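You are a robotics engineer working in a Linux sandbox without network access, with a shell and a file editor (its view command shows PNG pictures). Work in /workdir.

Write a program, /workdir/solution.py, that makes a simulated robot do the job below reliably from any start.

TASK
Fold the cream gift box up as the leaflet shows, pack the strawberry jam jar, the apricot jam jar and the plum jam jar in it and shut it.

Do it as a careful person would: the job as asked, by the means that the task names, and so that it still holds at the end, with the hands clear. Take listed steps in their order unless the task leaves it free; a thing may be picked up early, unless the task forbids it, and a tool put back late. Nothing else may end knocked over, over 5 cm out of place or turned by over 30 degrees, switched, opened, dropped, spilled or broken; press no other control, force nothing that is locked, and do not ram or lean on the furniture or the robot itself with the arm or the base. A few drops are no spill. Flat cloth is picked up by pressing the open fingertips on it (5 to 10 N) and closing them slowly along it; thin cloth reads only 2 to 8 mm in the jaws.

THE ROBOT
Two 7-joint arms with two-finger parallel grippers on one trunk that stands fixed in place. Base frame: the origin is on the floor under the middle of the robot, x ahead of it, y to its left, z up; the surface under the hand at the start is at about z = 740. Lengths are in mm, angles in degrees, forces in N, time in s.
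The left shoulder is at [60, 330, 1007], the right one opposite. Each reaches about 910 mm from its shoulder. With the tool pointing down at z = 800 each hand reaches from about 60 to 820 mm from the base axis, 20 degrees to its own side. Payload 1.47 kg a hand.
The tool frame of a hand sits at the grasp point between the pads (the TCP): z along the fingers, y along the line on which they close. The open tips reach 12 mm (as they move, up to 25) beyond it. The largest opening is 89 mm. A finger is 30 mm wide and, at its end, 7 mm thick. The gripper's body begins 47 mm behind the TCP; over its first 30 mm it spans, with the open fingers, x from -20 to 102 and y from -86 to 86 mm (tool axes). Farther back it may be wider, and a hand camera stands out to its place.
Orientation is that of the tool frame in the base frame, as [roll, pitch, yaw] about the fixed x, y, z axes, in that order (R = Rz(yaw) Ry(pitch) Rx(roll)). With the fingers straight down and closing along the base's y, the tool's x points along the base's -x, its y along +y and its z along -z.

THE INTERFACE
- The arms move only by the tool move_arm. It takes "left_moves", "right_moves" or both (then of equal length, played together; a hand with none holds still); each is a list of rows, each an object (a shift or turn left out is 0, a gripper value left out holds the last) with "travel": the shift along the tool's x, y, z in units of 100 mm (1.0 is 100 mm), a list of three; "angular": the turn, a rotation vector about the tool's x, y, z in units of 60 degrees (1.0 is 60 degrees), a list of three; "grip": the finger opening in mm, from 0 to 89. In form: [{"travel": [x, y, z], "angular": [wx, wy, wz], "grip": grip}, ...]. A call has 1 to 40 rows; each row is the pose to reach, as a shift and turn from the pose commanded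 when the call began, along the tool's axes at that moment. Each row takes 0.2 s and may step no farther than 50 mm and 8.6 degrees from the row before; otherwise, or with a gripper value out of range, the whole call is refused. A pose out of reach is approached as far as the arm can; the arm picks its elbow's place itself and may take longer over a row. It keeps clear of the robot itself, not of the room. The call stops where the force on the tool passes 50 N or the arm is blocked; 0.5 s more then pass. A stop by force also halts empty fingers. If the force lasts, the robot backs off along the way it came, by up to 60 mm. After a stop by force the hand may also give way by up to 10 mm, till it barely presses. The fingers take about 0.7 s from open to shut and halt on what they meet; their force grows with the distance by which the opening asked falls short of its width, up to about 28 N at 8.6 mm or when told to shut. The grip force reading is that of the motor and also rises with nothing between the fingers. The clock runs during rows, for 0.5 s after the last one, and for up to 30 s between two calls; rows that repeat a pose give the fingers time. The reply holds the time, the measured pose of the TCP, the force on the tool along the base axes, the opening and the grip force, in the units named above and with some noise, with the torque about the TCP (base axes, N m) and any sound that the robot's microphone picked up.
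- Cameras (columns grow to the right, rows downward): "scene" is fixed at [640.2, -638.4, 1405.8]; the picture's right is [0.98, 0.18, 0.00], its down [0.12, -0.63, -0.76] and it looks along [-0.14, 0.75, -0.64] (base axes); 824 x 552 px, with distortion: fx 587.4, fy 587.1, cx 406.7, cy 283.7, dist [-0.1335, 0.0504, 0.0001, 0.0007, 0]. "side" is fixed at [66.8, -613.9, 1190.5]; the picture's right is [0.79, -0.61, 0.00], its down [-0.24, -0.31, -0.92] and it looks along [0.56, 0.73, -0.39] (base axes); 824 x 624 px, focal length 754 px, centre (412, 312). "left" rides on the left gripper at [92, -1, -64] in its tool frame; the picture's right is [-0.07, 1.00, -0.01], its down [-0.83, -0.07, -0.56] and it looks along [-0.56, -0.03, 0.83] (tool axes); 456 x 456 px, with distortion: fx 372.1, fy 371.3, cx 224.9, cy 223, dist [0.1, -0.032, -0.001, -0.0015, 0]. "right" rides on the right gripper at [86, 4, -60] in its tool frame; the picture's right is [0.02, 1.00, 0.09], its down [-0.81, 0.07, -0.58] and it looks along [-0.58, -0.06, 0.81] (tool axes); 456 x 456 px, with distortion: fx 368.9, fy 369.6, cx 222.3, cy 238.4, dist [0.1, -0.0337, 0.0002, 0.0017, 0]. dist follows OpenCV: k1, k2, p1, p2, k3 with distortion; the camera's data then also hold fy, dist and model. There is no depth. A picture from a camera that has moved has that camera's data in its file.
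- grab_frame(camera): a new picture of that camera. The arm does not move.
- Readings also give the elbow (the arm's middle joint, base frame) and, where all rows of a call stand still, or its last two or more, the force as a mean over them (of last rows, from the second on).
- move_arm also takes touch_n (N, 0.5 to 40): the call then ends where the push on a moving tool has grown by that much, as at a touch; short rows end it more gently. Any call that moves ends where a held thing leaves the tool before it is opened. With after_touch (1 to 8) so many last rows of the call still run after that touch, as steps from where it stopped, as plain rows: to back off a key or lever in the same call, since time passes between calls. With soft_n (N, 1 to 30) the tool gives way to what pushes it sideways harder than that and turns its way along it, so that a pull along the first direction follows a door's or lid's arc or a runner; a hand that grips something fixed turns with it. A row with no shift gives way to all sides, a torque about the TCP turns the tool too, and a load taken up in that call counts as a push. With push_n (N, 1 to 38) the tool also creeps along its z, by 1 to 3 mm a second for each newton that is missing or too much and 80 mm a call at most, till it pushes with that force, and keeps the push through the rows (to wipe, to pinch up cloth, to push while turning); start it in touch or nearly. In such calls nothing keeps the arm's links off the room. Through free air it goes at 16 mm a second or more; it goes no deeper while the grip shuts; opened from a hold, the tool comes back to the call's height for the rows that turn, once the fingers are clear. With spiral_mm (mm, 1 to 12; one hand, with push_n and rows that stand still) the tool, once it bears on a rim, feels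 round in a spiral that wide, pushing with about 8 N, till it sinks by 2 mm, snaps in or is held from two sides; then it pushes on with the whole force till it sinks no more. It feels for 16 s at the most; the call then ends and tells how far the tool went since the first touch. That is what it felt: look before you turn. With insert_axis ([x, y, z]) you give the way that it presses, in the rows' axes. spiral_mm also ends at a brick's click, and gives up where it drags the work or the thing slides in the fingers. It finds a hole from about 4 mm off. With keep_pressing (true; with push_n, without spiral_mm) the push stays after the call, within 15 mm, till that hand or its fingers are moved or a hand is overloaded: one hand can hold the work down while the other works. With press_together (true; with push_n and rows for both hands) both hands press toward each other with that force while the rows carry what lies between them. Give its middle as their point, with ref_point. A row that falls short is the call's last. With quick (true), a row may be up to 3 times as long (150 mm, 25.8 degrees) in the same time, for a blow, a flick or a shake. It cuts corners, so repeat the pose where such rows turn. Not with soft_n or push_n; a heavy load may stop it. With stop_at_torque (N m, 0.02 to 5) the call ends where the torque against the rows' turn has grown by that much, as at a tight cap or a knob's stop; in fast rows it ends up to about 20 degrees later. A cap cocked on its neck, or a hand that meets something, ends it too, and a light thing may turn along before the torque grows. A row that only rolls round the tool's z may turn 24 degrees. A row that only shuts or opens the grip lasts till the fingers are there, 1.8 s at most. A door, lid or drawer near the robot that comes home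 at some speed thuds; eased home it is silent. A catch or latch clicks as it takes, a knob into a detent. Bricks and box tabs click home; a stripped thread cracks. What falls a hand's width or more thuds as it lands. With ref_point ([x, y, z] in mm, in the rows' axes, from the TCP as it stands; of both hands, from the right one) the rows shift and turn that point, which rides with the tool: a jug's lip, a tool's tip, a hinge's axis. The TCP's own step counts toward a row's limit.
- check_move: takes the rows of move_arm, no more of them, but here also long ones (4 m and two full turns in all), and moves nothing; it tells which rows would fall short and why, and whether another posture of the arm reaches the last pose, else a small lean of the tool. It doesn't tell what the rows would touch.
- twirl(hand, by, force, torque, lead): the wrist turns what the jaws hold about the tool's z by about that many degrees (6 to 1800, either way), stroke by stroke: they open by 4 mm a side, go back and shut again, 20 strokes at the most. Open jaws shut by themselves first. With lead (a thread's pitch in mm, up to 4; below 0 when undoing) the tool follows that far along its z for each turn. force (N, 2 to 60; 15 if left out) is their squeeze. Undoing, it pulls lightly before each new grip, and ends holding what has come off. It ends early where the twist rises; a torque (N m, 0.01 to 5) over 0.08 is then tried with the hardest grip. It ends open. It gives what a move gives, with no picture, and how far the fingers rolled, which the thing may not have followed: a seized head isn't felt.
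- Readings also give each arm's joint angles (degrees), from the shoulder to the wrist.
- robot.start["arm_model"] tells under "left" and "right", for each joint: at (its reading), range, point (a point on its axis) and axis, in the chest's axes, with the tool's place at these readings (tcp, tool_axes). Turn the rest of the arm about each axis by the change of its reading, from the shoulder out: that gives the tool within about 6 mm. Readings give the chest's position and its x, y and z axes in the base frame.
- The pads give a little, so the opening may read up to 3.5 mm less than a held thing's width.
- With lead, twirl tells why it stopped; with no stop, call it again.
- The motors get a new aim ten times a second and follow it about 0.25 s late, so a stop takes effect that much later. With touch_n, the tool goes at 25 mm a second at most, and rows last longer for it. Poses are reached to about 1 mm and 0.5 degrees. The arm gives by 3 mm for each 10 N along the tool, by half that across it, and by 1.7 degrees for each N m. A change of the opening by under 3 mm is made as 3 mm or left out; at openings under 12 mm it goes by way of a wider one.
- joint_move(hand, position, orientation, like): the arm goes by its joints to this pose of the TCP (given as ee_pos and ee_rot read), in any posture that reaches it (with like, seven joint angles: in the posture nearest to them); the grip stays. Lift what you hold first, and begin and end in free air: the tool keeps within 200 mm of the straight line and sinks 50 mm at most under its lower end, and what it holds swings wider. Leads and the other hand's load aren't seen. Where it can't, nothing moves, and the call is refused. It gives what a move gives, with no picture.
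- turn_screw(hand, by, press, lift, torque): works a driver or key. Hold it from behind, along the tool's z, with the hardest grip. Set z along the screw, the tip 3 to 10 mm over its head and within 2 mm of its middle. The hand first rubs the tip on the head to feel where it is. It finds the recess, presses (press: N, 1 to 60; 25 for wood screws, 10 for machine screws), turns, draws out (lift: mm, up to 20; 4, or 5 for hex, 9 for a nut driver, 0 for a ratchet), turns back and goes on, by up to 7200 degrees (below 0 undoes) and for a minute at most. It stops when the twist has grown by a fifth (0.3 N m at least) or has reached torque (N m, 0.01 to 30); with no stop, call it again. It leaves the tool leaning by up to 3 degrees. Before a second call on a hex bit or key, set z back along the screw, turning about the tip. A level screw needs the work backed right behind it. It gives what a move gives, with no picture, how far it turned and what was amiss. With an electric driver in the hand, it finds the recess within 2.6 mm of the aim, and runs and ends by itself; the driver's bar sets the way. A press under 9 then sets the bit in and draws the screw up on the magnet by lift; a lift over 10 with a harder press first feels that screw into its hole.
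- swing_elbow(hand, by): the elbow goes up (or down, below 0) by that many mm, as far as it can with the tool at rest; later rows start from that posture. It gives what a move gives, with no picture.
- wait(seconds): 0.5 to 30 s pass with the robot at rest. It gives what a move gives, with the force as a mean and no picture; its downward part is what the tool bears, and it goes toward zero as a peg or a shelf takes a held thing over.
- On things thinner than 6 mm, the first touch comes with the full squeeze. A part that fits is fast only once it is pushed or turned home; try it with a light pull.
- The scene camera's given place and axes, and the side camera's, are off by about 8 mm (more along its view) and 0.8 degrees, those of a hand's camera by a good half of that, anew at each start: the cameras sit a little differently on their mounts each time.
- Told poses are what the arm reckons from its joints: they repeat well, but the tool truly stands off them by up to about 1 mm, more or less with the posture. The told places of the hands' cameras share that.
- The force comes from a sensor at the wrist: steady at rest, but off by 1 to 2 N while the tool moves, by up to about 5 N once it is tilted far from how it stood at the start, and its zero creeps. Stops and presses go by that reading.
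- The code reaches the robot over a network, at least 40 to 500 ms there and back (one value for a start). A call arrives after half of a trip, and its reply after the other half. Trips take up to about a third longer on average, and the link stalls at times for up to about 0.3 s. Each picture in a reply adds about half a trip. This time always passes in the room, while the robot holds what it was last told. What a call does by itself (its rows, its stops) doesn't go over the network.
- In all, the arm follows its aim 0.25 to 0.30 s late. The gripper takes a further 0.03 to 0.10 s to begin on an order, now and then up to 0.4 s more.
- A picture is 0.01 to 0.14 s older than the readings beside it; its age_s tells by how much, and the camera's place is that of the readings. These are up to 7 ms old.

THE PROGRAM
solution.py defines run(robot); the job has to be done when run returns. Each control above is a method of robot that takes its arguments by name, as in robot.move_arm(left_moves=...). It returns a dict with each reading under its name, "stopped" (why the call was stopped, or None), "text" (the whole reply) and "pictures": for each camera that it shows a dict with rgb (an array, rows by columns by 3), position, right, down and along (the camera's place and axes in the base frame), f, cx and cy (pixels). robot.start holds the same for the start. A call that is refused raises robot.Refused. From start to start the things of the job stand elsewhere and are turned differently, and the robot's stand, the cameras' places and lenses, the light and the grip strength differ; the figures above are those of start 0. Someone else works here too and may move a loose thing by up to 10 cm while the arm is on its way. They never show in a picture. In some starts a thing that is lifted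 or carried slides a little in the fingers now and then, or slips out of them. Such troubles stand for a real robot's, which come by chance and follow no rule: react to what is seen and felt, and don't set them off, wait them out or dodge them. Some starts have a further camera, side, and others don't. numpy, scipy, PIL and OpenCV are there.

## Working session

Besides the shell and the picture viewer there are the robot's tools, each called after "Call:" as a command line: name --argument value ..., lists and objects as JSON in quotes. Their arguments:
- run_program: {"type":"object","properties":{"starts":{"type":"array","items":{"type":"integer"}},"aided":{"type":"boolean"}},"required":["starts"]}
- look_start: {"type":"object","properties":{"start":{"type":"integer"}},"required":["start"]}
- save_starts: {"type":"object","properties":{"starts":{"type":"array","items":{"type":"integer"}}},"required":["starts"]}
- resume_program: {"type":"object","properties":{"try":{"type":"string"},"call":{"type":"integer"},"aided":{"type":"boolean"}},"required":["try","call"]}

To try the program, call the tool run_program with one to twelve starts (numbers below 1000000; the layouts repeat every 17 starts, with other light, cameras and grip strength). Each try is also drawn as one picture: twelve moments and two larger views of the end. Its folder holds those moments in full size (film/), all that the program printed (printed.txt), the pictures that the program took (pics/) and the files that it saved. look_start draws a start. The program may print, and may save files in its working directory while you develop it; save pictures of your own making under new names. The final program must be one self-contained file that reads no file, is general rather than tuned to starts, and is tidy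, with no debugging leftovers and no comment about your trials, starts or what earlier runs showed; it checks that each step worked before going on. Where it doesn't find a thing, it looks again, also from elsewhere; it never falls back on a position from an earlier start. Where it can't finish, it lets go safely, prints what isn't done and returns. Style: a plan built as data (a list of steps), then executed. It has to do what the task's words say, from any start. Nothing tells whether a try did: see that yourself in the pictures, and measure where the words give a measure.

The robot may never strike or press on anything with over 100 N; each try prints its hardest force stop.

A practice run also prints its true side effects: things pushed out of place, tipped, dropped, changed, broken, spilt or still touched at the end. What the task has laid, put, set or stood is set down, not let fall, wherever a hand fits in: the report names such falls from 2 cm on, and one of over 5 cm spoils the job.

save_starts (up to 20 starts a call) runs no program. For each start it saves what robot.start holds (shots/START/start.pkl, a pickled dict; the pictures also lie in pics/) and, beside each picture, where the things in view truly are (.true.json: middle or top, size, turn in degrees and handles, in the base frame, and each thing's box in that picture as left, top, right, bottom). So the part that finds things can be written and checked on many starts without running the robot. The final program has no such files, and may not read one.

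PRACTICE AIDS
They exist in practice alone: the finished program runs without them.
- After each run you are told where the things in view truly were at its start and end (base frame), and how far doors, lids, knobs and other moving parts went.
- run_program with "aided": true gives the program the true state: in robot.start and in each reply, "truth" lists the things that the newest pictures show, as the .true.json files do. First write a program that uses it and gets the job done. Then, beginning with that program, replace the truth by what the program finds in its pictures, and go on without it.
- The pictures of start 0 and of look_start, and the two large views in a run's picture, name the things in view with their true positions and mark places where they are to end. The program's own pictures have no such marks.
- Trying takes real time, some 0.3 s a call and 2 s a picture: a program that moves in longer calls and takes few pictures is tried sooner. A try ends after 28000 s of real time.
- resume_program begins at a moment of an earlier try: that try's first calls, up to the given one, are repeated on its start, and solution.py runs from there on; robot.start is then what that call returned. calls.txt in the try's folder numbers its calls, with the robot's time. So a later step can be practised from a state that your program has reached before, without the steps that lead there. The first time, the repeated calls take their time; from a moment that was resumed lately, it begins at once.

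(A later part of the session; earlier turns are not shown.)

```bash
cd /workdir && wc -l src/*.py && cat src/a_base.py
```

```text
  283 src/a_base.py
  179 src/b_model.py
  321 src/c_vision.py
  201 src/d_job.py
  176 src/e_prepare.py
  148 src/f_jars.py
  381 src/g_fold.py
  134 src/h_plan.py
 1823 total
"""Fold a cardboard gift box, pack three jam jars in it and shut it.

Lengths are in mm, angles in degrees, forces in N. The box frame has its origin
on the table under the middle of the box's base, with X to the right, Y toward
the lid and Z up. Hand movements are written for the right hand in that frame
and are mirrored for the left hand. The steps of the job are listed in PLAN.
"""
import re
from collections import namedtuple

import cv2
import numpy as np
from scipy import ndimage
from scipy.spatial import cKDTree
from scipy.spatial.transform import Rotation

LEFT, RIGHT = "left", "right"
HANDS = (LEFT, RIGHT)
SIGN = {LEFT: -1, RIGHT: 1}
EX, EY, EZ = np.eye(3)


class Setback(Exception):
    """A step went wrong."""


# ---------------------------------------------------------------- geometry

def vec(*values):
    return np.array(values, float)


def unit(v):
    return np.asarray(v, float) / np.linalg.norm(v, axis=-1, keepdims=True)


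def sind(angle):
    return np.sin(np.radians(angle))


def cosd(angle):
    return np.cos(np.radians(angle))


def wrap(angle):
    return (angle + 180) % 360 - 180


def heading(azimuth):
    return vec(cosd(azimuth), sind(azimuth), 0)


def azimuth_of(v):
    return np.degrees(np.arctan2(v[1], v[0]))


def rot(axis, angle):
    x, y, z = unit(axis)
    cross = np.array([[0, -z, y], [z, 0, -x], [-y, x, 0]])
    return np.eye(3) + sind(angle) * cross + (1 - cosd(angle)) * cross @ cross


def down(azimuth):
    """Fingers straight down, with the hand's camera toward the azimuth."""
    x = heading(azimuth)
    return np.column_stack([x, np.cross(-EZ, x), -EZ])


def lean(axes, azimuth, angle):
    """Tilt a hand so that its wrist goes toward the azimuth."""
    return rot(heading(azimuth + 90), angle) @ axes


def swung(point, axes, pivot, axis, angle):
    """A point and orientation, turned about a hinge."""
    turn = rot(axis, angle)
    return vec(*pivot) + turn @ (vec(*point) - pivot), turn @ axes


def finger_reach(opening):
    """How far the fingertips stand beyond the TCP."""
    return np.sqrt(55 ** 2 - (opening / 2 - 9) ** 2) - 30


# ---------------------------------------------------------------- the robot

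Pose = namedtuple("Pose", "position axes opening")
ELBOW_DRIFT = {LEFT: 10, RIGHT: 25}
FREE_AIR = 930
WRIST_TO_TCP = 247
WRIST_OFFSET = 76
FULL_STRETCH = 630
HAND_BODY = [(0, 0, -85, 58), (-45, 0, -95, 30), (90, 0, -80, 32), (55, 0, -110, 20), (0, 0, -150, 45), (0, 0, -210, 45)]


def hand_spheres(pose, extra=HAND_BODY):
    """Spheres (x, y, z, radius) that cover a hand's fingers, and more that are given in the tool frame."""
    tip = finger_reach(pose.opening)
    parts = np.array([(x, side * (pose.opening / 2 + out), tip - up, radius) for side in (1, -1) for x in (8, -8)
                      for out, up, radius in ((3, 6, 10), (8, 20, 13), (13, 36, 16), (20, 58, 24))] + extra)
    return np.column_stack([pose.position + parts[:, :3] @ pose.axes.T, parts[:, 3]])


class Kinematics:
    """Forward and inverse kinematics of one arm."""

    def __init__(self, start, hand):
        model, chest = start["arm_model"][hand], vec(*start["chest position"])
        self.home = np.array(model["at"])
        self.points = np.array(model["point"]) + chest
        self.joint_axes = unit(model["axis"])
        self.tcp = vec(*model["tcp"]) + chest
        self.tool = Rotation.from_matrix(np.transpose(model["tool_axes"])).as_matrix()
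        self.shoulder = self.points[0]
        self.roll_sign = np.sign(self.joint_axes[6] @ self.tool[:, 2])

    def forward(self, joints):
        """The TCP, the tool's axes, and a point and the axis of each joint."""
        turn, shift, points, axes = np.eye(3), np.zeros(3), [], []
        for point, axis, angle in zip(self.points, self.joint_axes, joints - self.home):
            points.append(turn @ point + shift)
            axes.append(turn @ axis)
            own = rot(axis, angle)
            shift = shift + turn @ (point - own @ point)
            turn = turn @ own
        return turn @ self.tcp + shift, turn @ self.tool, np.array(points), np.array(axes)

    def stretch(self, position, axes):
        """How far the wrist's centre is from the shoulder, for a pose near the end of the arm's reach."""
        offset = position - WRIST_TO_TCP * axes[:, 2] - self.shoulder
        along = offset @ axes[:, 2]
        return np.hypot(along, np.linalg.norm(offset - along * axes[:, 2]) - WRIST_OFFSET)

    def reaching(self, pose, pivot):
        """The pose, leaned about the pivot toward the shoulder as far as the arm's length requires."""
        axis = np.cross(pose.axes[:, 2], pivot - self.shoulder)
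        for angle in np.arange(0, 25, 0.5):
            position, axes = swung(pose.position, pose.axes, pivot, axis, angle)
            if self.stretch(position, axes) < FULL_STRETCH:
                break
        return Pose(position, axes, pose.opening)

    def inverse(self, position, axes, swivel=0):
        """Joint angles with the elbow up and the upper arm rolled by the swivel."""
        wrist = position - WRIST_TO_TCP * axes[:, 2] - self.shoulder
        joints = vec(azimuth_of(wrist) * self.joint_axes[0][2] - swivel, 10, swivel, 100, 0, 70, 0)
        free = [0, 1, 3, 4, 5]
        for _ in range(30):
            tcp, tool, points, spins = self.forward(joints)
            error = np.r_[position - tcp, 300 * np.cross(tool[:, 2], axes[:, 2])]
            if np.linalg.norm(error) < 0.1:
                break
            tilts = spins - np.outer(spins @ tool[:, 2], tool[:, 2])
            jacobian = np.vstack([np.cross(spins, tcp - points).T, 300 * tilts.T])[:, free]
            step = np.degrees(np.linalg.solve(jacobian.T @ jacobian + 100 * np.eye(5), jacobian.T @ error))
            joints[free] += step * min(1, 20 / np.abs(step).max())
        joints[6] = azimuth_of((tool[:, 0] @ axes[:, 0], np.cross(tool[:, 0], axes[:, 0]) @ spins[6]))
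        return joints


class Rig:
    """Both arms, driven along poses in the base frame."""

    MAX_ROWS = 40

    def __init__(self, robot, start):
        self.robot = robot
        self.reply = robot.start
        self.arms = {hand: Kinematics(start, hand) for hand in HANDS}
        self.aim = {hand: self.pose(hand) for hand in HANDS}
        self.clicks = 0

    def pose(self, hand):
        axes = Rotation.from_euler("xyz", self.reply[hand + "_ee_rot"], degrees=True).as_matrix()
        return Pose(vec(*self.reply[hand + "_ee_pos"]), axes, self.reply[hand + "_grip_width"])

    def joints(self, hand):
        return vec(*self.reply[hand + "_joint angles"])

    def force(self, hand):
        return vec(*self.reply.get(hand + "_mean force", self.reply[hand + "_force"]))

    def adopt_measured_pose(self, hand):
        self.aim[hand] = self.pose(hand)._replace(opening=self.aim[hand].opening)

    def settle(self):
        self.reply = self.robot.wait(seconds=0.5)

    def move(self, paths, step=40, turn=8, rest=0, loaded=False, **options):
        """Follow one list of poses per hand. Returns why the arms stopped early, or None."""
        rows = self.interpolate(paths, step, turn)
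        rows += rows[-1:] * rest
        while rows:
            batch = rows[:self.MAX_ROWS]
            moves = {hand + "_moves": [self._relative(hand, row[hand]) for row in batch] for hand in paths}
            self.reply = self.robot.move_arm(**moves, **options)
            self.clicks += str(self.reply.get("heard")).count("click")
            self.aim.update(batch[-1])
            stopped, done = self.reply["stopped"], len(batch)
            for hand in paths:
                if stopped or "push_n" in options or any(f"{hand} hand out of reach" in key for key in self.reply):
                    self.adopt_measured_pose(hand)
            if stopped:
                row = re.search(r"row (\d+)", stopped)
                if loaded or "held thing left" not in stopped:
                    return stopped
                done = max(1, int(row.group(1)) - 1) if row else done
                rest_of_paths = {hand: [row[hand] for row in rows[done:]] for hand in paths}
                rows, done = self.interpolate(rest_of_paths, step + 1, turn + 0.5), 0
            rows = rows[done:]
        return None

    def travel(self, goals, loaded=False, detour=lambda hand, path: path):
        """Go through free air, rolling each wrist the way that its range allows."""
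        for hand in goals:
            self.tend_posture(hand, self.aim[hand])
        paths = {hand: detour(hand, self._route(hand, goal)) for hand, goal in goals.items()}
        by_wall = LEFT in goals and max(self.swivel(LEFT, self.aim[LEFT]), self.swivel(LEFT, goals[LEFT])) > 8
        pace = dict(loaded=True) if loaded else dict(step=70, turn=20, quick=True)
        for indices in np.array_split(range(max(map(len, paths.values()))), 3 if by_wall else 1):
            leg = {hand: [path[min(index, len(path) - 1)] for index in indices] for hand, path in paths.items()}
            if by_wall:
                self.tend_posture(LEFT, leg[LEFT][-1])
            stopped = self.move(leg, rest=1, **pace)
            if stopped:
                raise Setback(stopped)
        for hand, goal in goals.items():
            if np.linalg.norm(self.pose(hand).position - goal.position) > 25:
                raise Setback(f"the {hand} hand did not get to its place")

    def swivel(self, hand, pose):
        """The roll of the upper arm that keeps the left elbow off the wall beside it."""
        if hand == RIGHT:
            return 0
        return np.clip(-1.1 * self.arms[hand].inverse(pose.position, pose.axes)[1], -8, 26)

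    def tend_posture(self, hand, coming):
        """With the tool at rest, set the elbow for the coming pose and turn back a wrist that has flipped over."""
        (position, axes, _), joints, swivel = self.aim[hand], self.joints(hand), self.swivel(hand, coming)
        wanted = self.arms[hand].inverse(position, axes, swivel)
        drifted = abs(joints[2] - swivel) > ELBOW_DRIFT[hand] and np.abs(wanted - joints).max() < 70
        flipped = joints[5] < 0 < wanted[5] and position[2] > FREE_AIR
        if (drifted or flipped) and abs(wanted[6]) < 172:
            try:
                self.reply = self.robot.joint_move(
                    hand=hand, position=position.tolist(), like=wanted.tolist(),
                    orientation=Rotation.from_matrix(axes).as_euler("xyz", degrees=True).tolist())
            except self.robot.Refused:
                pass

    def _route(self, hand, goal):
        arm, start = self.arms[hand], self.aim[hand]
        normal = np.cross(start.axes[:, 2], goal.axes[:, 2]) + 1e-9
        tilt = azimuth_of((start.axes[:, 2] @ goal.axes[:, 2], np.linalg.norm(normal)))
        roll = azimuth_of(((rot(normal, tilt) @ start.axes).T @ goal.axes)[:, 0])
        needed = (arm.inverse(goal.position, goal.axes)[6] - self.joints(hand)[6]) * arm.roll_sign
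        roll += 360 * np.round((needed - roll) / 360)
        return [Pose(start.position + t * (goal.position - start.position),
                     rot(normal, t * tilt) @ start.axes @ rot(EZ, t * roll),
                     start.opening + t * (goal.opening - start.opening)) for t in (1 / 3, 2 / 3, 1)]

    def interpolate(self, paths, step, turn):
        rows, here = [], {hand: self.aim[hand] for hand in paths}
        for goals in zip(*paths.values()):
            there = dict(zip(paths, goals))
            shifts = {hand: there[hand].position - here[hand].position for hand in paths}
            turns = {hand: Rotation.from_matrix(here[hand].axes.T @ there[hand].axes).as_rotvec()
                     for hand in paths}
            count = max(max(np.linalg.norm(shifts[hand]) / step, np.degrees(np.linalg.norm(turns[hand])) / turn)
                        for hand in paths)
            for t in np.linspace(0, 1, max(1, int(np.ceil(count))) + 1)[1:]:
                rows.append({hand: Pose(here[hand].position + t * shifts[hand],
                                        here[hand].axes @ Rotation.from_rotvec(t * turns[hand]).as_matrix(),
                                        (1 - t) * here[hand].opening + t * there[hand].opening)
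                             for hand in paths})
            here = there
        return rows

    def _relative(self, hand, pose):
        position, axes, _ = self.aim[hand]
        return {"travel": (axes.T @ (pose.position - position) / 100).tolist(),
                "angular": (Rotation.from_matrix(axes.T @ pose.axes).as_rotvec(degrees=True) / 60).tolist(),
                "grip": float(np.clip(pose.opening, 0, 89))}
```

```bash
cd /workdir && cat src/b_model.py src/d_job.py
```

```text
# ---------------------------------------------------------------- the box and the jars

CARD = 3.0
HALF_DEPTH = 56.5
SIDE_HINGE = 93.3
WALL_HEIGHT = 58.0
WALL_TOP = 7.0
LID_LENGTH = 109.7
FLAP_LENGTH = 51.0
WING_HINGE = 82.0
JAR_WIDTH = 43.0
JAR_HEIGHT = 40.0
LABEL_SHARE = 0.39

Panel = namedtuple("Panel", "name parent hinge outward outline cuts")


def corner_arc(centre, radius, start, end):
    return [tuple(centre + radius * heading(a)[:2]) for a in np.linspace(start, end, 5)]


def cut_blank():
    """The flat blank's panels, each with its hinge, outline and anticlockwise cut edges."""
    def mirrored(line, sx, sy):
        return (np.array(line, float) * (sx, sy))[::sx * sy]

    def panel(name, parent, hinge, outward, cuts, sx=1, sy=1, corners=()):
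        cuts = [mirrored(line, sx, sy) for line in cuts]
        points = np.vstack(cuts + [mirrored([corner], sx, sy) for corner in corners])
        outline = cv2.convexHull(points.astype(np.float32))[:, 0].astype(float)
        return Panel(name, parent, vec(hinge[0] * sx, hinge[1] * sy, CARD / 2),
                     vec(outward[0] * sx, outward[1] * sy, 0), outline, cuts)

    slot = [(84.2, 17.8), (84.2, 41.6), (88.8, 41.6), (88.8, 17.8), (84.2, 17.8)]
    slots = [mirrored(slot, sx, sy) for sx in (1, -1) for sy in (1, -1)]
    wall = [(90, HALF_DEPTH), (90, 114.3), (-90, 114.3), (-90, HALF_DEPTH)]
    rim = [(90, 114.3), (12, 114.3)]
    flap = [(77.5, 226), *corner_arc((55.5, 254), 22, 0, 90)]
    ear = [(93, 60.2), (138.5, 60.2), (142.1, 64.5), (142.1, 96.2), (118, 110.9), (93, 112)]
    wing = [(88, 118), (98, 122), (109.5, 132), (119.4, 144), (130.8, 163), (130.8, 200.8), (85, 216.5)]
    panels = [
        panel("base", None, (0, 0), (1, 0), slots, corners=[(x, y) for x in (93, -93) for y in (56.5, -56.5)]),
        panel("front wall", "base", (0, HALF_DEPTH), (0, 1), [rim, mirrored(rim, -1, 1)], sy=-1, corners=wall),
        panel("back wall", "base", (0, HALF_DEPTH), (0, 1), [], corners=wall),
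        panel("lid", "back wall", (0, 114.3), (0, 1), [], corners=[(x, y) for x in (82, -82) for y in (114.3, 224)]),
        panel("tuck flap", "lid", (0, 224), (0, 1), [[*flap, *mirrored(flap, -1, 1)]]),
    ]
    for side, sx in SIGN.items():
        outer, top = [(151.3, 57.5), (95, 57.5)], [(158.3, 53.8), (152, 53.8)]
        inner = [[(213.8, 42), (213.8, 50.8), (158.3, 53.8)], [(213.8, 0), (213.8, 17)]]
        panels += [
            panel(f"{side} front ear", "front wall", (90, 0), (1, 0), [ear], sx, -1),
            panel(f"{side} back ear", "back wall", (90, 0), (1, 0), [ear], sx),
            panel(f"{side} outer wall", "base", (SIDE_HINGE, 0), (1, 0), [outer, mirrored(outer, 1, -1)], sx),
            panel(f"{side} wall top", f"{side} outer wall", (151.3, 0), (1, 0), [top, mirrored(top, 1, -1)], sx),
            panel(f"{side} inner wall", f"{side} wall top", (158.3, 0), (1, 0),
                  inner + [mirrored(line, 1, -1) for line in inner], sx),
            panel(f"{side} lid wing", "lid", (WING_HINGE, 0), (1, 0), [wing], sx),
        ]
    return panels


def sample_cuts(spacing=4):
    """Points along all cut edges: their panel's index, place and outward normal."""
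    owners, points, normals = [], [], []
    for index, panel in enumerate(PANELS):
        for line in panel.cuts:
            for a, b in zip(line, line[1:]):
                count = max(1, round(np.linalg.norm(b - a) / spacing))
                for t in (np.arange(count) + 0.5) / count:
                    owners.append(index)
                    points.append(vec(*(a + t * (b - a)), CARD / 2))
                    normals.append(unit(vec(b[1] - a[1], a[0] - b[0], 0)))
    return np.array(owners), np.array(points), np.array(normals)


def sample_faces():
    """Points spread over all panels: their panel's index and place."""
    samples = [(index, *(centre + size * (point - centre)), CARD / 2)
               for index, panel in enumerate(PANELS) for centre in [panel.outline.mean(axis=0)]
               for a, b in zip(panel.outline, np.roll(panel.outline, 1, axis=0)) for size in (1, 0.7, 0.35)
               for point in np.linspace(a, b, 1 + int(size * np.linalg.norm(b - a) / 10), endpoint=False)]
    return np.array(samples)[:, 0].astype(int), np.array(samples)[:, 1:]


PANELS = cut_blank()
PANEL_INDEX = {panel.name: index for index, panel in enumerate(PANELS)}
CUT_OWNER, CUT_POINT, CUT_NORMAL = sample_cuts()
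FACE_OWNER, FACE_POINT = sample_faces()


class Model:
    """A thing with edges, described by named values."""

    def __init__(self, state):
        self.state = state

    def __getitem__(self, name):
        return self.state.get(name, 0.0)

    def changed(self, values):
        return type(self)({**self.state, **values})

    @property
    def origin(self):
        return vec(self["x"], self["y"], self["z"])


class Jar(Model):
    """An upright jar: the middle of its lid ("x", "y", "z") and its "width". Its edge is the lid label's."""

    def cut_edges(self, eye):
        normals = np.array([heading(azimuth) for azimuth in range(0, 360, 10)])
        return self.origin + LABEL_SHARE * self["width"] * normals, normals, np.tile(EZ, (len(normals), 1))

    def hides(self, eye, points):
        return np.zeros(len(points), bool)

    def surface(self):
        return self.origin + [self["width"] / 2 * heading(azimuth) - drop * EZ
                              for azimuth in range(0, 360, 30) for drop in (0, 15, 30)]


class Box(Model):
    """Where the box is ("x", "y", "z", "yaw") and how far each panel is folded."""

    @property
    def axes(self):
        return rot(EZ, self["yaw"])

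    def to_base(self, points):
        return self.origin + np.asarray(points, float) @ self.axes.T

    def from_base(self, points):
        return (points - self.origin) @ self.axes

    def loose_panels(self):
        """The bent panels that the rolled side walls do not hold fast."""
        rolled = [side for side in HANDS if self[f"{side} inner wall"] > 85]
        fast = [f"{side} {part}" for side in rolled
                for part in ("outer wall", "wall top", "inner wall", "front ear", "back ear")]
        fast += ["front wall", "back wall"] * (len(rolled) == 2)
        return [name for name in PANEL_INDEX if name in self.state and name not in fast]

    def placements(self):
        """The turn and shift that take each flat panel to its place in the base frame."""
        turns, shifts = [self.axes], [self.origin]
        for panel in PANELS[1:]:
            parent = PANEL_INDEX[panel.parent]
            fold = rot(vec(panel.outward[1], -panel.outward[0], 0), self[panel.name])
            turns.append(turns[parent] @ fold)
            shifts.append(shifts[parent] + turns[parent] @ (panel.hinge - fold @ panel.hinge))
        return np.array(turns), np.array(shifts)

    def surface(self):
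        turns, shifts = self.placements()
        return np.einsum("nij,nj->ni", turns[FACE_OWNER], FACE_POINT) + shifts[FACE_OWNER]

    def cut_edges(self, eye):
        """Points of the cut edges on the faces turned to the eye, their normals and those of the faces."""
        turns, shifts = self.placements()
        turns = turns[CUT_OWNER]
        points = np.einsum("nij,nj->ni", turns, CUT_POINT) + shifts[CUT_OWNER]
        faces = turns[:, :, 2] * np.sign(np.sum(turns[:, :, 2] * (eye - points), axis=1, keepdims=True))
        return points + faces * CARD / 2, np.einsum("nij,nj->ni", turns, CUT_NORMAL), faces

    def hides(self, eye, points, margin=2):
        """Which of the points lie behind a panel, seen from the eye."""
        hidden = np.zeros(len(points), bool)
        for panel, turn, shift in zip(PANELS, *self.placements()):
            start, ends = (eye - shift) @ turn - CARD / 2 * EZ, (points - shift) @ turn - CARD / 2 * EZ
            behind = ends[:, 2] * np.sign(start[2]) < -1
            share = start[2] / np.where(behind, start[2] - ends[:, 2], 1)
            crossings = (start + share[:, None] * (ends - start))[:, :2]
            sides = unit(np.roll(panel.outline, -1, axis=0) - panel.outline) @ [[0, -1], [1, 0]]
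            hidden |= behind & np.all(crossings @ sides.T - np.sum(sides * panel.outline, axis=1) < margin, axis=1)
        return hidden


# ---------------------------------------------------------------- what is known, and the hands at the box

Tip = namedtuple("Tip", "point axes opening spot", defaults=(0, (0, 0, 0)))
Tip.__doc__ = "A hand in the box frame. The spot, in tool axes from the middle of the fingertips, is at the point."

MIRROR_X, MIRROR_Y = np.diag([-1.0, 1, 1]), np.diag([1.0, -1, 1])
FROM_FRONT, FROM_SIDE, FROM_MIDDLE = down(-90), down(0), down(180)
EASY_REACH = 670
BERTH = 18
TABLE_REACH = 680

# Each round of looking: x, y to the hand's own side, and the camera's azimuth for the right hand.
SURVEYS = [[(450, 190, 140), (470, 190, 90), (500, 200, 0)],
           [(560, 300, -70), (620, 260, 0), (600, 220, 70), (560, 220, 140)]]


class Job:
    """The robot and all that it has found out."""

    def __init__(self, robot):
        self.robot, self.rig = robot, Rig(robot, robot.start)
        self.mounts = {camera: np.zeros(6) for camera in robot.start["pictures"]}
        self.box = self.table = self.work_place = self.carry = None
        self.jars, self.packed, self.presses, self.rolled = [], [], {}, set()

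    def travel(self, goals, load=None):
        """Take the hands to their goals, over or round the box and the jars. One of these may be the load."""
        things = cKDTree(np.vstack([thing.surface() for thing in (self.box, *self.jars, *self.packed) if thing is not load]))
        body = HAND_BODY + ([(0, 0, 26, 28)] if load else [])

        def cost(hand, path):
            poses = [row[hand] for row in self.rig.interpolate({hand: [self.rig.aim[hand]] + path}, 15, 12)]
            spheres = np.array([hand_spheres(pose, body) for pose in poses])
            centres, radii = (spheres[1:, :, :3] + spheres[:-1, :, :3]) / 2, spheres[0, :, 3]
            crowding = (np.maximum(BERTH + radii - things.query(centres, distance_upper_bound=80)[0], 0) ** 2
                        + 0.1 * np.maximum(radii - self.table.clearance(centres), 0) ** 2)
            return np.sum(np.max((crowding + 3) * np.linalg.norm(np.diff(spheres, axis=0), axis=2), axis=1))

        def detour(hand, path):
            options = [self._bent_path(hand, path, height, aside)
                       for height in (0, 100, 140, 190, 270) for aside in (-500, 210, 250, 290)]
            return min([path] + [option for option in options if option], key=lambda option: cost(hand, option))

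        self.rig.travel(goals, load is not None, detour)

    def _bent_path(self, hand, path, height, aside):
        """The path with its middle part at least that high and that far to the hand's side of the box."""
        start, goal, side = self.rig.aim[hand], path[-1], vec(SIGN[hand], 1, 1)
        a, b = (self.box.to_base(side * np.maximum(side * self.box.from_base(end.position), (aside, -np.inf, height)))
                for end in (start, goal))
        if np.allclose([a, b], [start.position, goal.position], atol=5):
            return None
        middle = [pose._replace(position=point) for pose, point in zip([start] + path, np.linspace(a, b, len(path) + 1))]
        return middle[:1] + middle + middle[-1:] + [goal]

    def nearer_hand(self, point):
        return min(HANDS, key=lambda hand: np.linalg.norm(point - self.rig.arms[hand].shoulder))

    def view(self, camera, picture):
        return View(camera, picture, robot_spheres(self.rig, camera), self.mounts[camera])

    def look(self, cameras=None):
        self.rig.settle()
        return [self.view(camera, self.robot.grab_frame(camera=camera)["pictures"][camera])
                for camera in cameras or self.mounts]

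    def locate(self, views, expected=None, unsure=(), search=0):
        """Find the box anew. The expected folds have just been made; the unsure ones are searched widely."""
        expected = expected or {}
        spreads = {"x": 4, "y": 4, "yaw": 1.5}
        guess = self.box.changed(expected)
        spreads.update({panel: 6 if panel in expected else 2 for panel in [*guess.loose_panels(), *unsure]})

        def refined(box):
            box = fit(box, views, spreads, windows=(8, 5))
            for panel in unsure:
                ends = self.box[panel], expected[panel], expected[panel] / 2
                box = search_fold(box.changed({panel: expected[panel]}), views, panel,
                                  np.arange(min(ends) - 10, 92 if panel == "lid" else max(ends) + 25, 2))
            return fit(box, views, spreads, windows=(5, 3, 2, 2))

        box = refined(search_place(guess, views, search, search / 3, 5) if search else guess)
        if agreement(box, views)[1] < 0.55:
            moved = refined(search_place(search_place(guess, views, 120, 30, 8), views, 9, 4, 3))
            if agreement(moved, views)[1] > agreement(box, views)[1] + 0.08:
                box = moved
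        self.box = box.changed({panel: expected[panel] for panel in unsure
                                if panel not in guess.loose_panels() and box[panel] > expected[panel] - 12})

    def find_jar_again(self, jar, views, reach=160):
        """The jar where it stands now, or None."""
        others = [other.origin for other in self.jars + self.packed if other is not jar]
        found = [seen for seen in find_jars(views, self.box, jar, reach)
                 if self.table.depth(seen.origin) > 0 and all(np.linalg.norm(seen.origin - other) > 20 for other in others)]
        if not found:
            return None
        nearest = min(found, key=lambda seen: np.linalg.norm(seen.origin - jar.origin))
        return fit(nearest, views, {"x": 5, "y": 5, "z": 1, "width": 1}, windows=(8, 5, 3, 2))

    def track_jars(self, views):
        """Note the new places of jars that have been moved."""
        for index, jar in enumerate(self.jars):
            seen = self.find_jar_again(jar, views)
            if seen and np.linalg.norm(seen.origin - jar.origin) > 20:
                self.jars[index] = jar.changed({"x": seen["x"], "y": seen["y"]})

    def look_around(self, stops):
        """Pictures of the whole table, from high above it."""
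        views = []
        for x, y, azimuth in stops:
            goals = {hand: Pose(vec(x, -SIGN[hand] * y, 1060), down(SIGN[hand] * azimuth), 89) for hand in HANDS}
            (self if self.table else self.rig).travel(goals)
            views += self.look(HANDS)
        return views + self.look([camera for camera in self.mounts if camera not in HANDS])


class Hands:
    """One hand, or both as mirror images, driven in the box frame."""

    def __init__(self, job, *names):
        self.job, self.rig, self.names, self.name = job, job.rig, names, names[0]

    @property
    def box(self):
        return self.job.box

    def pose(self, name, tip, box=None):
        (point, axes, opening, spot), box = Tip(*tip), box or self.box
        if name == LEFT:
            point, axes, spot = MIRROR_X @ point, MIRROR_X @ axes @ MIRROR_Y, MIRROR_Y @ spot
        point, axes = box.to_base(point), box.axes @ axes
        return self.rig.arms[name].reaching(Pose(point - axes @ (spot + finger_reach(opening) * EZ), axes, opening), point)

    def tip(self, spot=(0, 0, 0)):
        """Where the spot of the fingertips is measured to be."""
        position, axes, opening = self.rig.pose(self.name)
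        offset = vec(*spot) * (1, SIGN[self.name], 1) + finger_reach(opening) * EZ
        return self.box.from_base(position + axes @ offset) * (SIGN[self.name], 1, 1)

    def force(self):
        return self.rig.force(self.name) @ self.box.axes * (SIGN[self.name], 1, 1)

    def lean_needed(self, point, least, most):
        """How far the hand has to lean toward the front to reach the point with ease."""
        distance = np.linalg.norm((self.pose(self.name, (point, FROM_FRONT)).position - self.rig.arms[self.name].shoulder)[:2])
        return np.interp(distance, (EASY_REACH - 130, EASY_REACH + 20), (least, most))

    def _move(self, paths, options):
        for name in self.names:
            self.job.presses.pop(name, None)
        stopped = self.rig.move(paths, **options)
        if stopped and "touch_n" not in options:
            raise Setback(stopped)
        return bool(stopped)

    def go(self, tips, **options):
        """Follow the tips. With touch_n, returns whether something was touched."""
        return self._move({name: [self.pose(name, tip) for tip in tips] for name in self.names}, options)

    def fly(self, *tip):
        self.job.travel({name: self.pose(name, tip) for name in self.names})

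    def shift(self, by, opening=None, **options):
        paths = {}
        for name in self.names:
            aim = self.rig.aim[name]
            paths[name] = [Pose(aim.position + self.box.axes @ (vec(*by) * (SIGN[name], 1, 1)), aim.axes,
                                aim.opening if opening is None else opening)]
        return self._move(paths, options)

    def touch(self, point, axes, opening=0, spot=(0, 0, 0), otherwise=None):
        """Come down on a surface near the point's height, and return its true height."""
        self.go([(point + 4.5 * EZ, axes, opening, spot)], rest=1)
        if self.go([(point - 6 * EZ, axes, opening, spot)], step=1.3, touch_n=2):
            return self.tip(spot)[2]
        if otherwise is None:
            raise Setback("the fingers found nothing to touch")
        self.go([((*point[:2], otherwise), axes, opening, spot)], rest=1)
        return otherwise

    def press(self, force):
        """Press down and keep on; the hand is drawn in by as much as the arm bends out."""
        aim = self.rig.aim[self.name]
        inward = 0.15 * force * unit((self.rig.arms[self.name].shoulder - aim.position) * (1, 1, 0))
        self._move({self.name: [aim._replace(position=aim.position + inward)]},
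                   dict(step=0.04 * force, rest=4, push_n=force, keep_pressing=True, insert_axis=(-aim.axes[2]).tolist()))
        self.job.presses[self.name] = force

    def back_off(self):
        """Let go of what the hands pinch and draw them back."""
        poses = {name: self.rig.pose(name) for name in self.names}
        self._move({name: [pose._replace(opening=pose.opening + 10)] * 4 for name, pose in poses.items()}, {})
        self._move({name: [Pose(position + 40 * (EZ - axes[:, 2]), axes, min(opening + 10, 89))]
                    for name, (position, axes, opening) in poses.items()}, dict(step=15))

    def stop_pressing(self, rise):
        if self.name in self.job.presses:
            self.shift((0, 0, rise), step=20, rest=1)
            self.rig.adopt_measured_pose(self.name)
```

```bash
cd /workdir && cat src/e_prepare.py src/f_jars.py
```

```text
# ---------------------------------------------------------------- steps: getting ready

HAND_LENGTH = 272
CRAMPED_REACH = 280
BLANK_MIDDLE = vec(0, 50, 0)
FOLLOWS = 0.8

# Circles (X, Y, radius) that the blank and the low parts of the hands need, and the left wrist by the wall.
ROOM = np.array([(side * x, y, radius) for side in (1, -1) for x, y, radius in (
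    (0, 50, 170), (50, 250, 40), (90, 185, 60), (170, 0, 140), (265, 0, 65), (235, 110, 65), (235, -110, 65))])
WRIST_ROOM = np.array([(-380, 0, 65), (-350, 118, 70)])
# Points that must lie on the table.
FOOTING = np.array([(-184, -50, 0), (150, -50, 0), (93, -60, 0), (-93, -60, 0)])
# The farthest and nearest places of the wrists.
WRISTS = {LEFT: np.array([(-100, 0, 260), (-60, -74, 280), (-295, 118, 216), (-277, 123, 166), (-218, 54, 380),
                         (-330, -118, 216)]),
          RIGHT: np.array([(32, 213, 352), (230, 238, 200), (295, 118, 216), (-35, 110, 470), (330, -118, 216)])}


def survey(hands):
    """Find the blank, the jars and the free table, and roughly how the cameras sit."""
    job = hands.job
    views, trouble = job.look(), "the blank was not found"
    for stops in SURVEYS:
        views += job.look_around(stops)
        guess = Box({"x": 520, "y": -60, "z": 740, "yaw": 0})
        box = search_place(search_place(guess, views[:8], 372, 180, 12), views, 24, 6, 4)
        for camera, mount in job.mounts.items():
            mount[:] = 0
            aim_camera(box, views, camera)
        job.box = fit(box, views, {"x": 20, "y": 20, "z": 10, "yaw": 5}, job.mounts, (14, 10, 8, 5, 3, 2))
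        if agreement(job.box, views)[1] < 0.7:
            continue
        job.box = box = fit(feel_table(job), views, {"x": 20, "y": 20, "z": 0.05, "yaw": 5}, job.mounts)
        like = Jar({"x": box["x"], "y": box["y"], "z": box["z"] + JAR_HEIGHT, "width": JAR_WIDTH})
        job.jars = [fit(jar, views, {"x": 5, "y": 5, "z": 3, "width": 3}, windows=(4, 3, 2, 2))
                    for jar in find_jars(views, box, like, TABLE_REACH)]
        if len(job.jars) == 3:
            size = {name: np.median([jar[name] for jar in job.jars]) for name in ("z", "width")}
            job.jars = [jar.changed(size) for jar in job.jars]
            job.table = Table(views, box, job.jars)
            job.work_place = choose_work_place(job)
            return
        trouble = f"only {len(job.jars)} jars were found"
    raise Setback(trouble)


def feel_table(job):
    """The blank at its true height, found by touching it."""
    hand = job.nearer_hand(job.box.origin)
    above = job.rig.aim[hand]._replace(position=job.box.origin + 300 * EZ)

    def over(height):
        return {hand: [above._replace(position=job.box.origin + (height + finger_reach(89)) * EZ)]}

    job.rig.travel({hand: above})
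    job.rig.move(over(20), rest=1)
    touched = job.rig.move(over(-18), step=1.6, touch_n=3)
    level = job.rig.pose(hand).position[2] - finger_reach(89) - CARD
    job.rig.move(over(250))
    if not touched:
        raise Setback("the table was not where it seemed to be")
    return job.box.changed({"z": level})


def excess(values):
    return np.sum(np.maximum(values, 0) ** 2, axis=-1)


def choose_work_place(job):
    """Where the blank has the table under it, room around it and both hands in reach."""
    origins = level_grid(vec(520, -60, job.box["z"]), 300, 5).reshape(-1, 1, 3)
    room, options = np.vstack([ROOM, WRIST_ROOM]), []
    for yaw in range(-150, -29, 2):
        def placed(points):
            return origins + points @ rot(EZ, yaw).T

        reach = np.hstack([np.linalg.norm(placed(WRISTS[hand]) - job.rig.arms[hand].shoulder, axis=2) for hand in HANDS])
        cost = (excess(room[:, 2] - job.table.clearance(placed(room)))
                + 10 * excess(12 - job.table.depth(placed(FOOTING)))
                + (excess(reach - EASY_REACH) + excess(CRAMPED_REACH - reach)) / 4
                + (yaw + 90) ** 2 + 0.01 * np.sum((origins[:, 0, :2] - (450, -60)) ** 2, axis=1))
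        options.append((cost.min(), yaw, *origins[cost.argmin(), 0, :2].tolist()))
    _, yaw, x, y = min(options)
    return job.box.changed({"x": x, "y": y, "yaw": yaw})


def way_to_go(start, goal):
    """The shift of the blank's middle and the turn about it that take it from start to goal."""
    return (goal.to_base(BLANK_MIDDLE) - start.to_base(BLANK_MIDDLE)) * (1, 1, 0), wrap(goal["yaw"] - start["yaw"])


def slid(blank, shift, turn):
    x, y, _ = blank.to_base(BLANK_MIDDLE) + shift - rot(EZ, blank["yaw"] + turn) @ BLANK_MIDDLE
    return blank.changed({"x": x, "y": y, "yaw": wrap(blank["yaw"] + turn)})


def room_to_spare(job, points):
    """How far points lie from the blank on its way and from the room needed for folding it."""
    shift, turn = way_to_go(job.box, job.work_place)
    swept = np.vstack([slid(job.box, shift * min(t, 1), turn * max(t - 1, 0)).to_base(CUT_POINT[::4])
                       for t in np.linspace(0, 2, 41)])
    centres = job.work_place.to_base(ROOM)[:, :2]
    return np.minimum(cKDTree(swept[:, :2]).query(points[:, :2])[0] - 15,
                      np.min(np.linalg.norm(points[:, None, :2] - centres, axis=2) - ROOM[:, 2], axis=1))


def parking_place(job, jar, hand):
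    """The best spot near the jar at which it is out of the way."""
    spots = level_grid(jar.origin, 400, 8).reshape(-1, 3)
    others = np.array([other.origin for other in job.jars if other is not jar])
    reach = np.linalg.norm((spots - job.rig.arms[hand].shoulder)[:, :2], axis=1)
    lacking = [45 - room_to_spare(job, spots), 100 - job.table.clearance(spots), 50 - job.table.depth(spots),
               85 - cKDTree(others).query(spots)[0], reach - 720, 420 - reach]
    return spots[np.argmin(excess(np.transpose(lacking)) + np.linalg.norm(spots - jar.origin, axis=1))].astype(float)


def clear_jars(hands):
    """Set aside the jars that stand in the way."""
    job = hands.job
    for _ in range(5):
        spare = room_to_spare(job, np.array([jar.origin for jar in job.jars]))
        if spare.min() > 25:
            return
        carry = take_jar(job, job.jars[spare.argmin()])
        carry.set_aside(parking_place(job, carry.jar, carry.hand))


def slide_stroke(hands, shift, turn):
    """Slide the blank under the fingertips. They stand on its nearer side, or at last on that with farther to go."""
    job, box, goal = hands.job, hands.box, slid(hands.box, shift, turn)
    side = np.sign(slid(box, shift / 2, turn / 2).from_base(job.rig.arms[hands.name].shoulder)[0])
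    point, axes = vec(122 * side, 0, CARD), FROM_MIDDLE if side > 0 else FROM_SIDE
    if np.linalg.norm(shift) < 30 and abs(turn) < 12:
        point = max(point, MIRROR_X @ point, key=lambda spot: np.linalg.norm(goal.to_base(spot) - box.to_base(spot)))
    hands.fly(point + 100 * EZ, axes, 85)
    level = hands.touch(point + EZ, axes, 85)
    shares = np.linspace(0, 1 / FOLLOWS, 9)
    path = [swung(point + (level - CARD - 5) * EZ, axes, BLANK_MIDDLE, EZ, share * turn) for share in shares]
    hands.go([(place + share * shift @ box.axes, turned, 85) for share, (place, turned) in zip(shares, path)],
             step=10, turn=4, rest=1)
    hands.shift((0, 0, 100), step=25)
    job.box = goal.changed({"z": box["z"] + level - CARD})
    hands.fly((0, 40, 240), axes, 85)


def slide_blank(hands):
    """Bring the blank to the work place: first its middle, then its turn."""
    job = hands.job
    job.travel({LEFT: Pose(vec(520, 290, 1020), down(160), 89)})
    for stroke in range(14):
        views = job.look()
        job.locate(views, search=30)
        job.track_jars(views)
        if room_to_spare(job, np.array([jar.origin for jar in job.jars])).min() < 12:
            raise Setback("a jar stands in the way")
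        shift, turn = way_to_go(job.box, job.work_place)
        distance = np.linalg.norm(shift)
        if stroke and distance < 8 + stroke / 2 and abs(turn) < 2.5 + stroke / 6:
            return
        most = 30 if distance < 45 else 6
        slide_stroke(hands, shift * min(1, 90 / max(distance, 1)), np.clip(turn, -most, most))
    raise Setback("the blank does not follow the hand")


def calibrate(hands):
    """See the flat blank from all sides, to learn exactly how the cameras sit."""
    job = hands.job
    views = []
    for point, azimuth, cameras in (((190, -30, 220), -130, None), ((160, 110, 200), 90, HANDS),
                                    ((150, 20, 50), 20, HANDS), ((200, 0, 170), 0, None)):
        hands.fly(point, down(azimuth), 89)
        views += job.look(cameras)
    job.box = fit(job.box, views, {"x": 5, "y": 5, "z": 0.05, "yaw": 2}, job.mounts, (10, 6, 4, 3, 2, 2))


# ---------------------------------------------------------------- steps: the jars

GRIP_DEPTH = 13
GRIP_LEAN = 20
CARRY_HEIGHT = 18


class Carry:
    """One jar on its way from the table to another place."""

    def __init__(self, job, jar):
        self.job, self.rig, self.jar = job, job.rig, jar
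        self.hand = job.nearer_hand(jar.origin)
        self.width = jar["width"]

    def pose(self, lid, azimuth, height, opening):
        """The hand at a height above its grip on a jar with its lid at that place."""
        axes = lean(down(azimuth), azimuth, GRIP_LEAN)
        return Pose(lid + (height - GRIP_DEPTH) * EZ - (finger_reach(self.width) - 3) * axes[:, 2], axes, opening)

    def best_azimuth(self, lid):
        """The side from which the fingers miss the other jars and the arm stands well."""
        job, shoulder = self.job, self.rig.arms[self.hand].shoulder
        if job.rolled and np.all(np.abs(job.box.from_base(lid))[:2] < (160, 90)):
            return job.box["yaw"] - 90
        others = np.array([jar.origin for jar in job.jars + job.packed if jar is not self.jar])
        inward = azimuth_of(shoulder - lid)

        def cost(turn):
            azimuth = inward + turn
            fingers = lid + np.outer((36, -36), heading(azimuth + 90))
            wrist = lid + HAND_LENGTH * sind(GRIP_LEAN) * heading(azimuth)
            reach = np.linalg.norm((wrist - shoulder)[:2])
            return excess(vec(4 * (48 - cKDTree(others).query(fingers)[0].min()), reach - EASY_REACH,
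                              (400 - reach) / 3, 70 - job.table.clearance(wrist))) + abs(turn + 45 * SIGN[self.hand]) / 4

        return inward + min((-SIGN[self.hand] * turn for turn in range(35, 326, 5)), key=cost)

    def go(self, poses, **options):
        """Follow the poses. With touch_n, returns whether something was touched."""
        stopped = self.rig.move({self.hand: poses}, loaded=self.job.carry is self, **options)
        self.check_hold()
        if stopped and "touch_n" not in options:
            raise Setback(stopped)
        return bool(stopped)

    def bring(self, lid, azimuth):
        try:
            self.job.travel({self.hand: self.pose(lid, azimuth, CARRY_HEIGHT, 0)}, self.jar)
        finally:
            self.check_hold()

    def update(self, jar):
        self.job.jars[self.job.jars.index(self.jar)] = self.jar = jar

    def holds(self):
        return self.rig.pose(self.hand).opening > 0.75 * self.width

    def approach(self):
        """Come down over the jar, looking at each height whether it still stands there."""
        heights = [150, 40]
        for _ in range(9):
            azimuth, high = self.best_azimuth(self.jar.origin), heights[0] > 200
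            self.job.travel({self.hand: self.pose(self.jar.origin, azimuth, heights[0], self.width + 20)})
            seen = self.job.find_jar_again(self.jar, self.job.look(None if high else [self.hand]))
            if seen is None and not high:
                heights = [260, 150, 40] if heights[0] == 150 else [150, 40]
                continue
            seen = seen or self.search()
            moved = np.linalg.norm(seen.origin - self.jar.origin)
            self.update(seen)
            heights = heights[1:] if moved < 12 else [150, 40]
            if not heights:
                return azimuth
        raise Setback("a jar does not stay in view")

    def search(self):
        views = []
        for stops in SURVEYS:
            views += self.job.look_around(stops)
            seen = self.job.find_jar_again(self.jar, views, TABLE_REACH)
            if seen:
                return seen
        raise Setback("a jar is no longer to be seen")

    def pick(self):
        azimuth, lid = self.approach(), self.jar.origin
        self.go([self.pose(lid, azimuth, 27, self.width + 20)])
        blocked = self.go([self.pose(lid, azimuth, 0, self.width + 20)], step=5, touch_n=6)
        if not blocked:
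            self.go([self.pose(lid, azimuth, 0, 0)])
        if blocked or not self.holds():
            raise Setback("the fingers missed the jar")
        self.width, self.job.carry = self.rig.pose(self.hand).opening + 1.3, self
        self.go([self.pose(lid, azimuth, height, 0) for height in (8, CARRY_HEIGHT)], step=20)

    def check_hold(self):
        if self.job.carry is self and not self.holds():
            x, y, _ = self.rig.pose(self.hand).position
            self.update(self.jar.changed({"x": x, "y": y}))
            self.job.carry = None
            raise Setback("the jar slipped out of the fingers")

    def set_down(self, lid, azimuth):
        self.go([self.pose(lid, azimuth, 12, 0)], step=20, rest=1)
        self.go([self.pose(lid, azimuth, -6, 0)], step=2, touch_n=2)
        self.job.carry = None
        self.update(self.jar.changed(dict(zip("xyz", lid))))
        self.go([self.rig.aim[self.hand]._replace(opening=self.width + 6)], rest=1)
        self.go([self.pose(lid, azimuth, 30, self.width + 6)], step=15)

    def set_aside(self, lid):
        azimuth = self.best_azimuth(lid)
        self.bring(lid, azimuth)
        self.set_down(lid, azimuth)
        self.go([self.pose(lid, azimuth, 170, self.width + 6)])

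    def set_in_box(self, spot):
        """Bring the jar low over the table to the box's side, see where the box is and lift the jar over the wall."""
        job, side = self.job, SIGN[self.hand]
        gate, turned_in = job.box.to_base((210 * side, -5, JAR_HEIGHT)), job.box["yaw"] - 90 - 40 * side
        self.bring(gate, turned_in)
        job.locate(job.look())
        self.check_hold()
        lid, azimuth = job.box.to_base((*spot, self.jar["z"] - job.box["z"] + CARD)), job.box["yaw"] - 90
        wall, before = job.box.to_base((125 * side, -12, JAR_HEIGHT)), lid - 15 * job.box.axes[:, 1]
        self.go([self.pose(gate, turned_in, 45, 0), self.pose(wall, azimuth - 10 * side, 76, 0),
                 self.pose(before, azimuth, 73, 0), self.pose(lid, azimuth, 50, 0)], step=30)
        self.set_down(lid, azimuth)
        job.jars.remove(self.jar)
        job.packed.append(self.jar)
        opening, away = self.width + 6, job.box.to_base((170 * side, -12, JAR_HEIGHT))
        self.go([self.pose(before, azimuth, 60, opening)])
        job.travel({self.hand: self.pose(away, azimuth - 25 * side, 75, opening)})


def take_jar(job, jar):
    """Pick the jar up, unless one is still in the hand."""
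    if not job.carry:
        Carry(job, jar).pick()
    return job.carry


def pack_jar(hands, spot):
    job = hands.job
    take_jar(job, min(job.jars, key=lambda jar: np.linalg.norm(jar.origin - job.box.origin))).set_in_box(spot)
```

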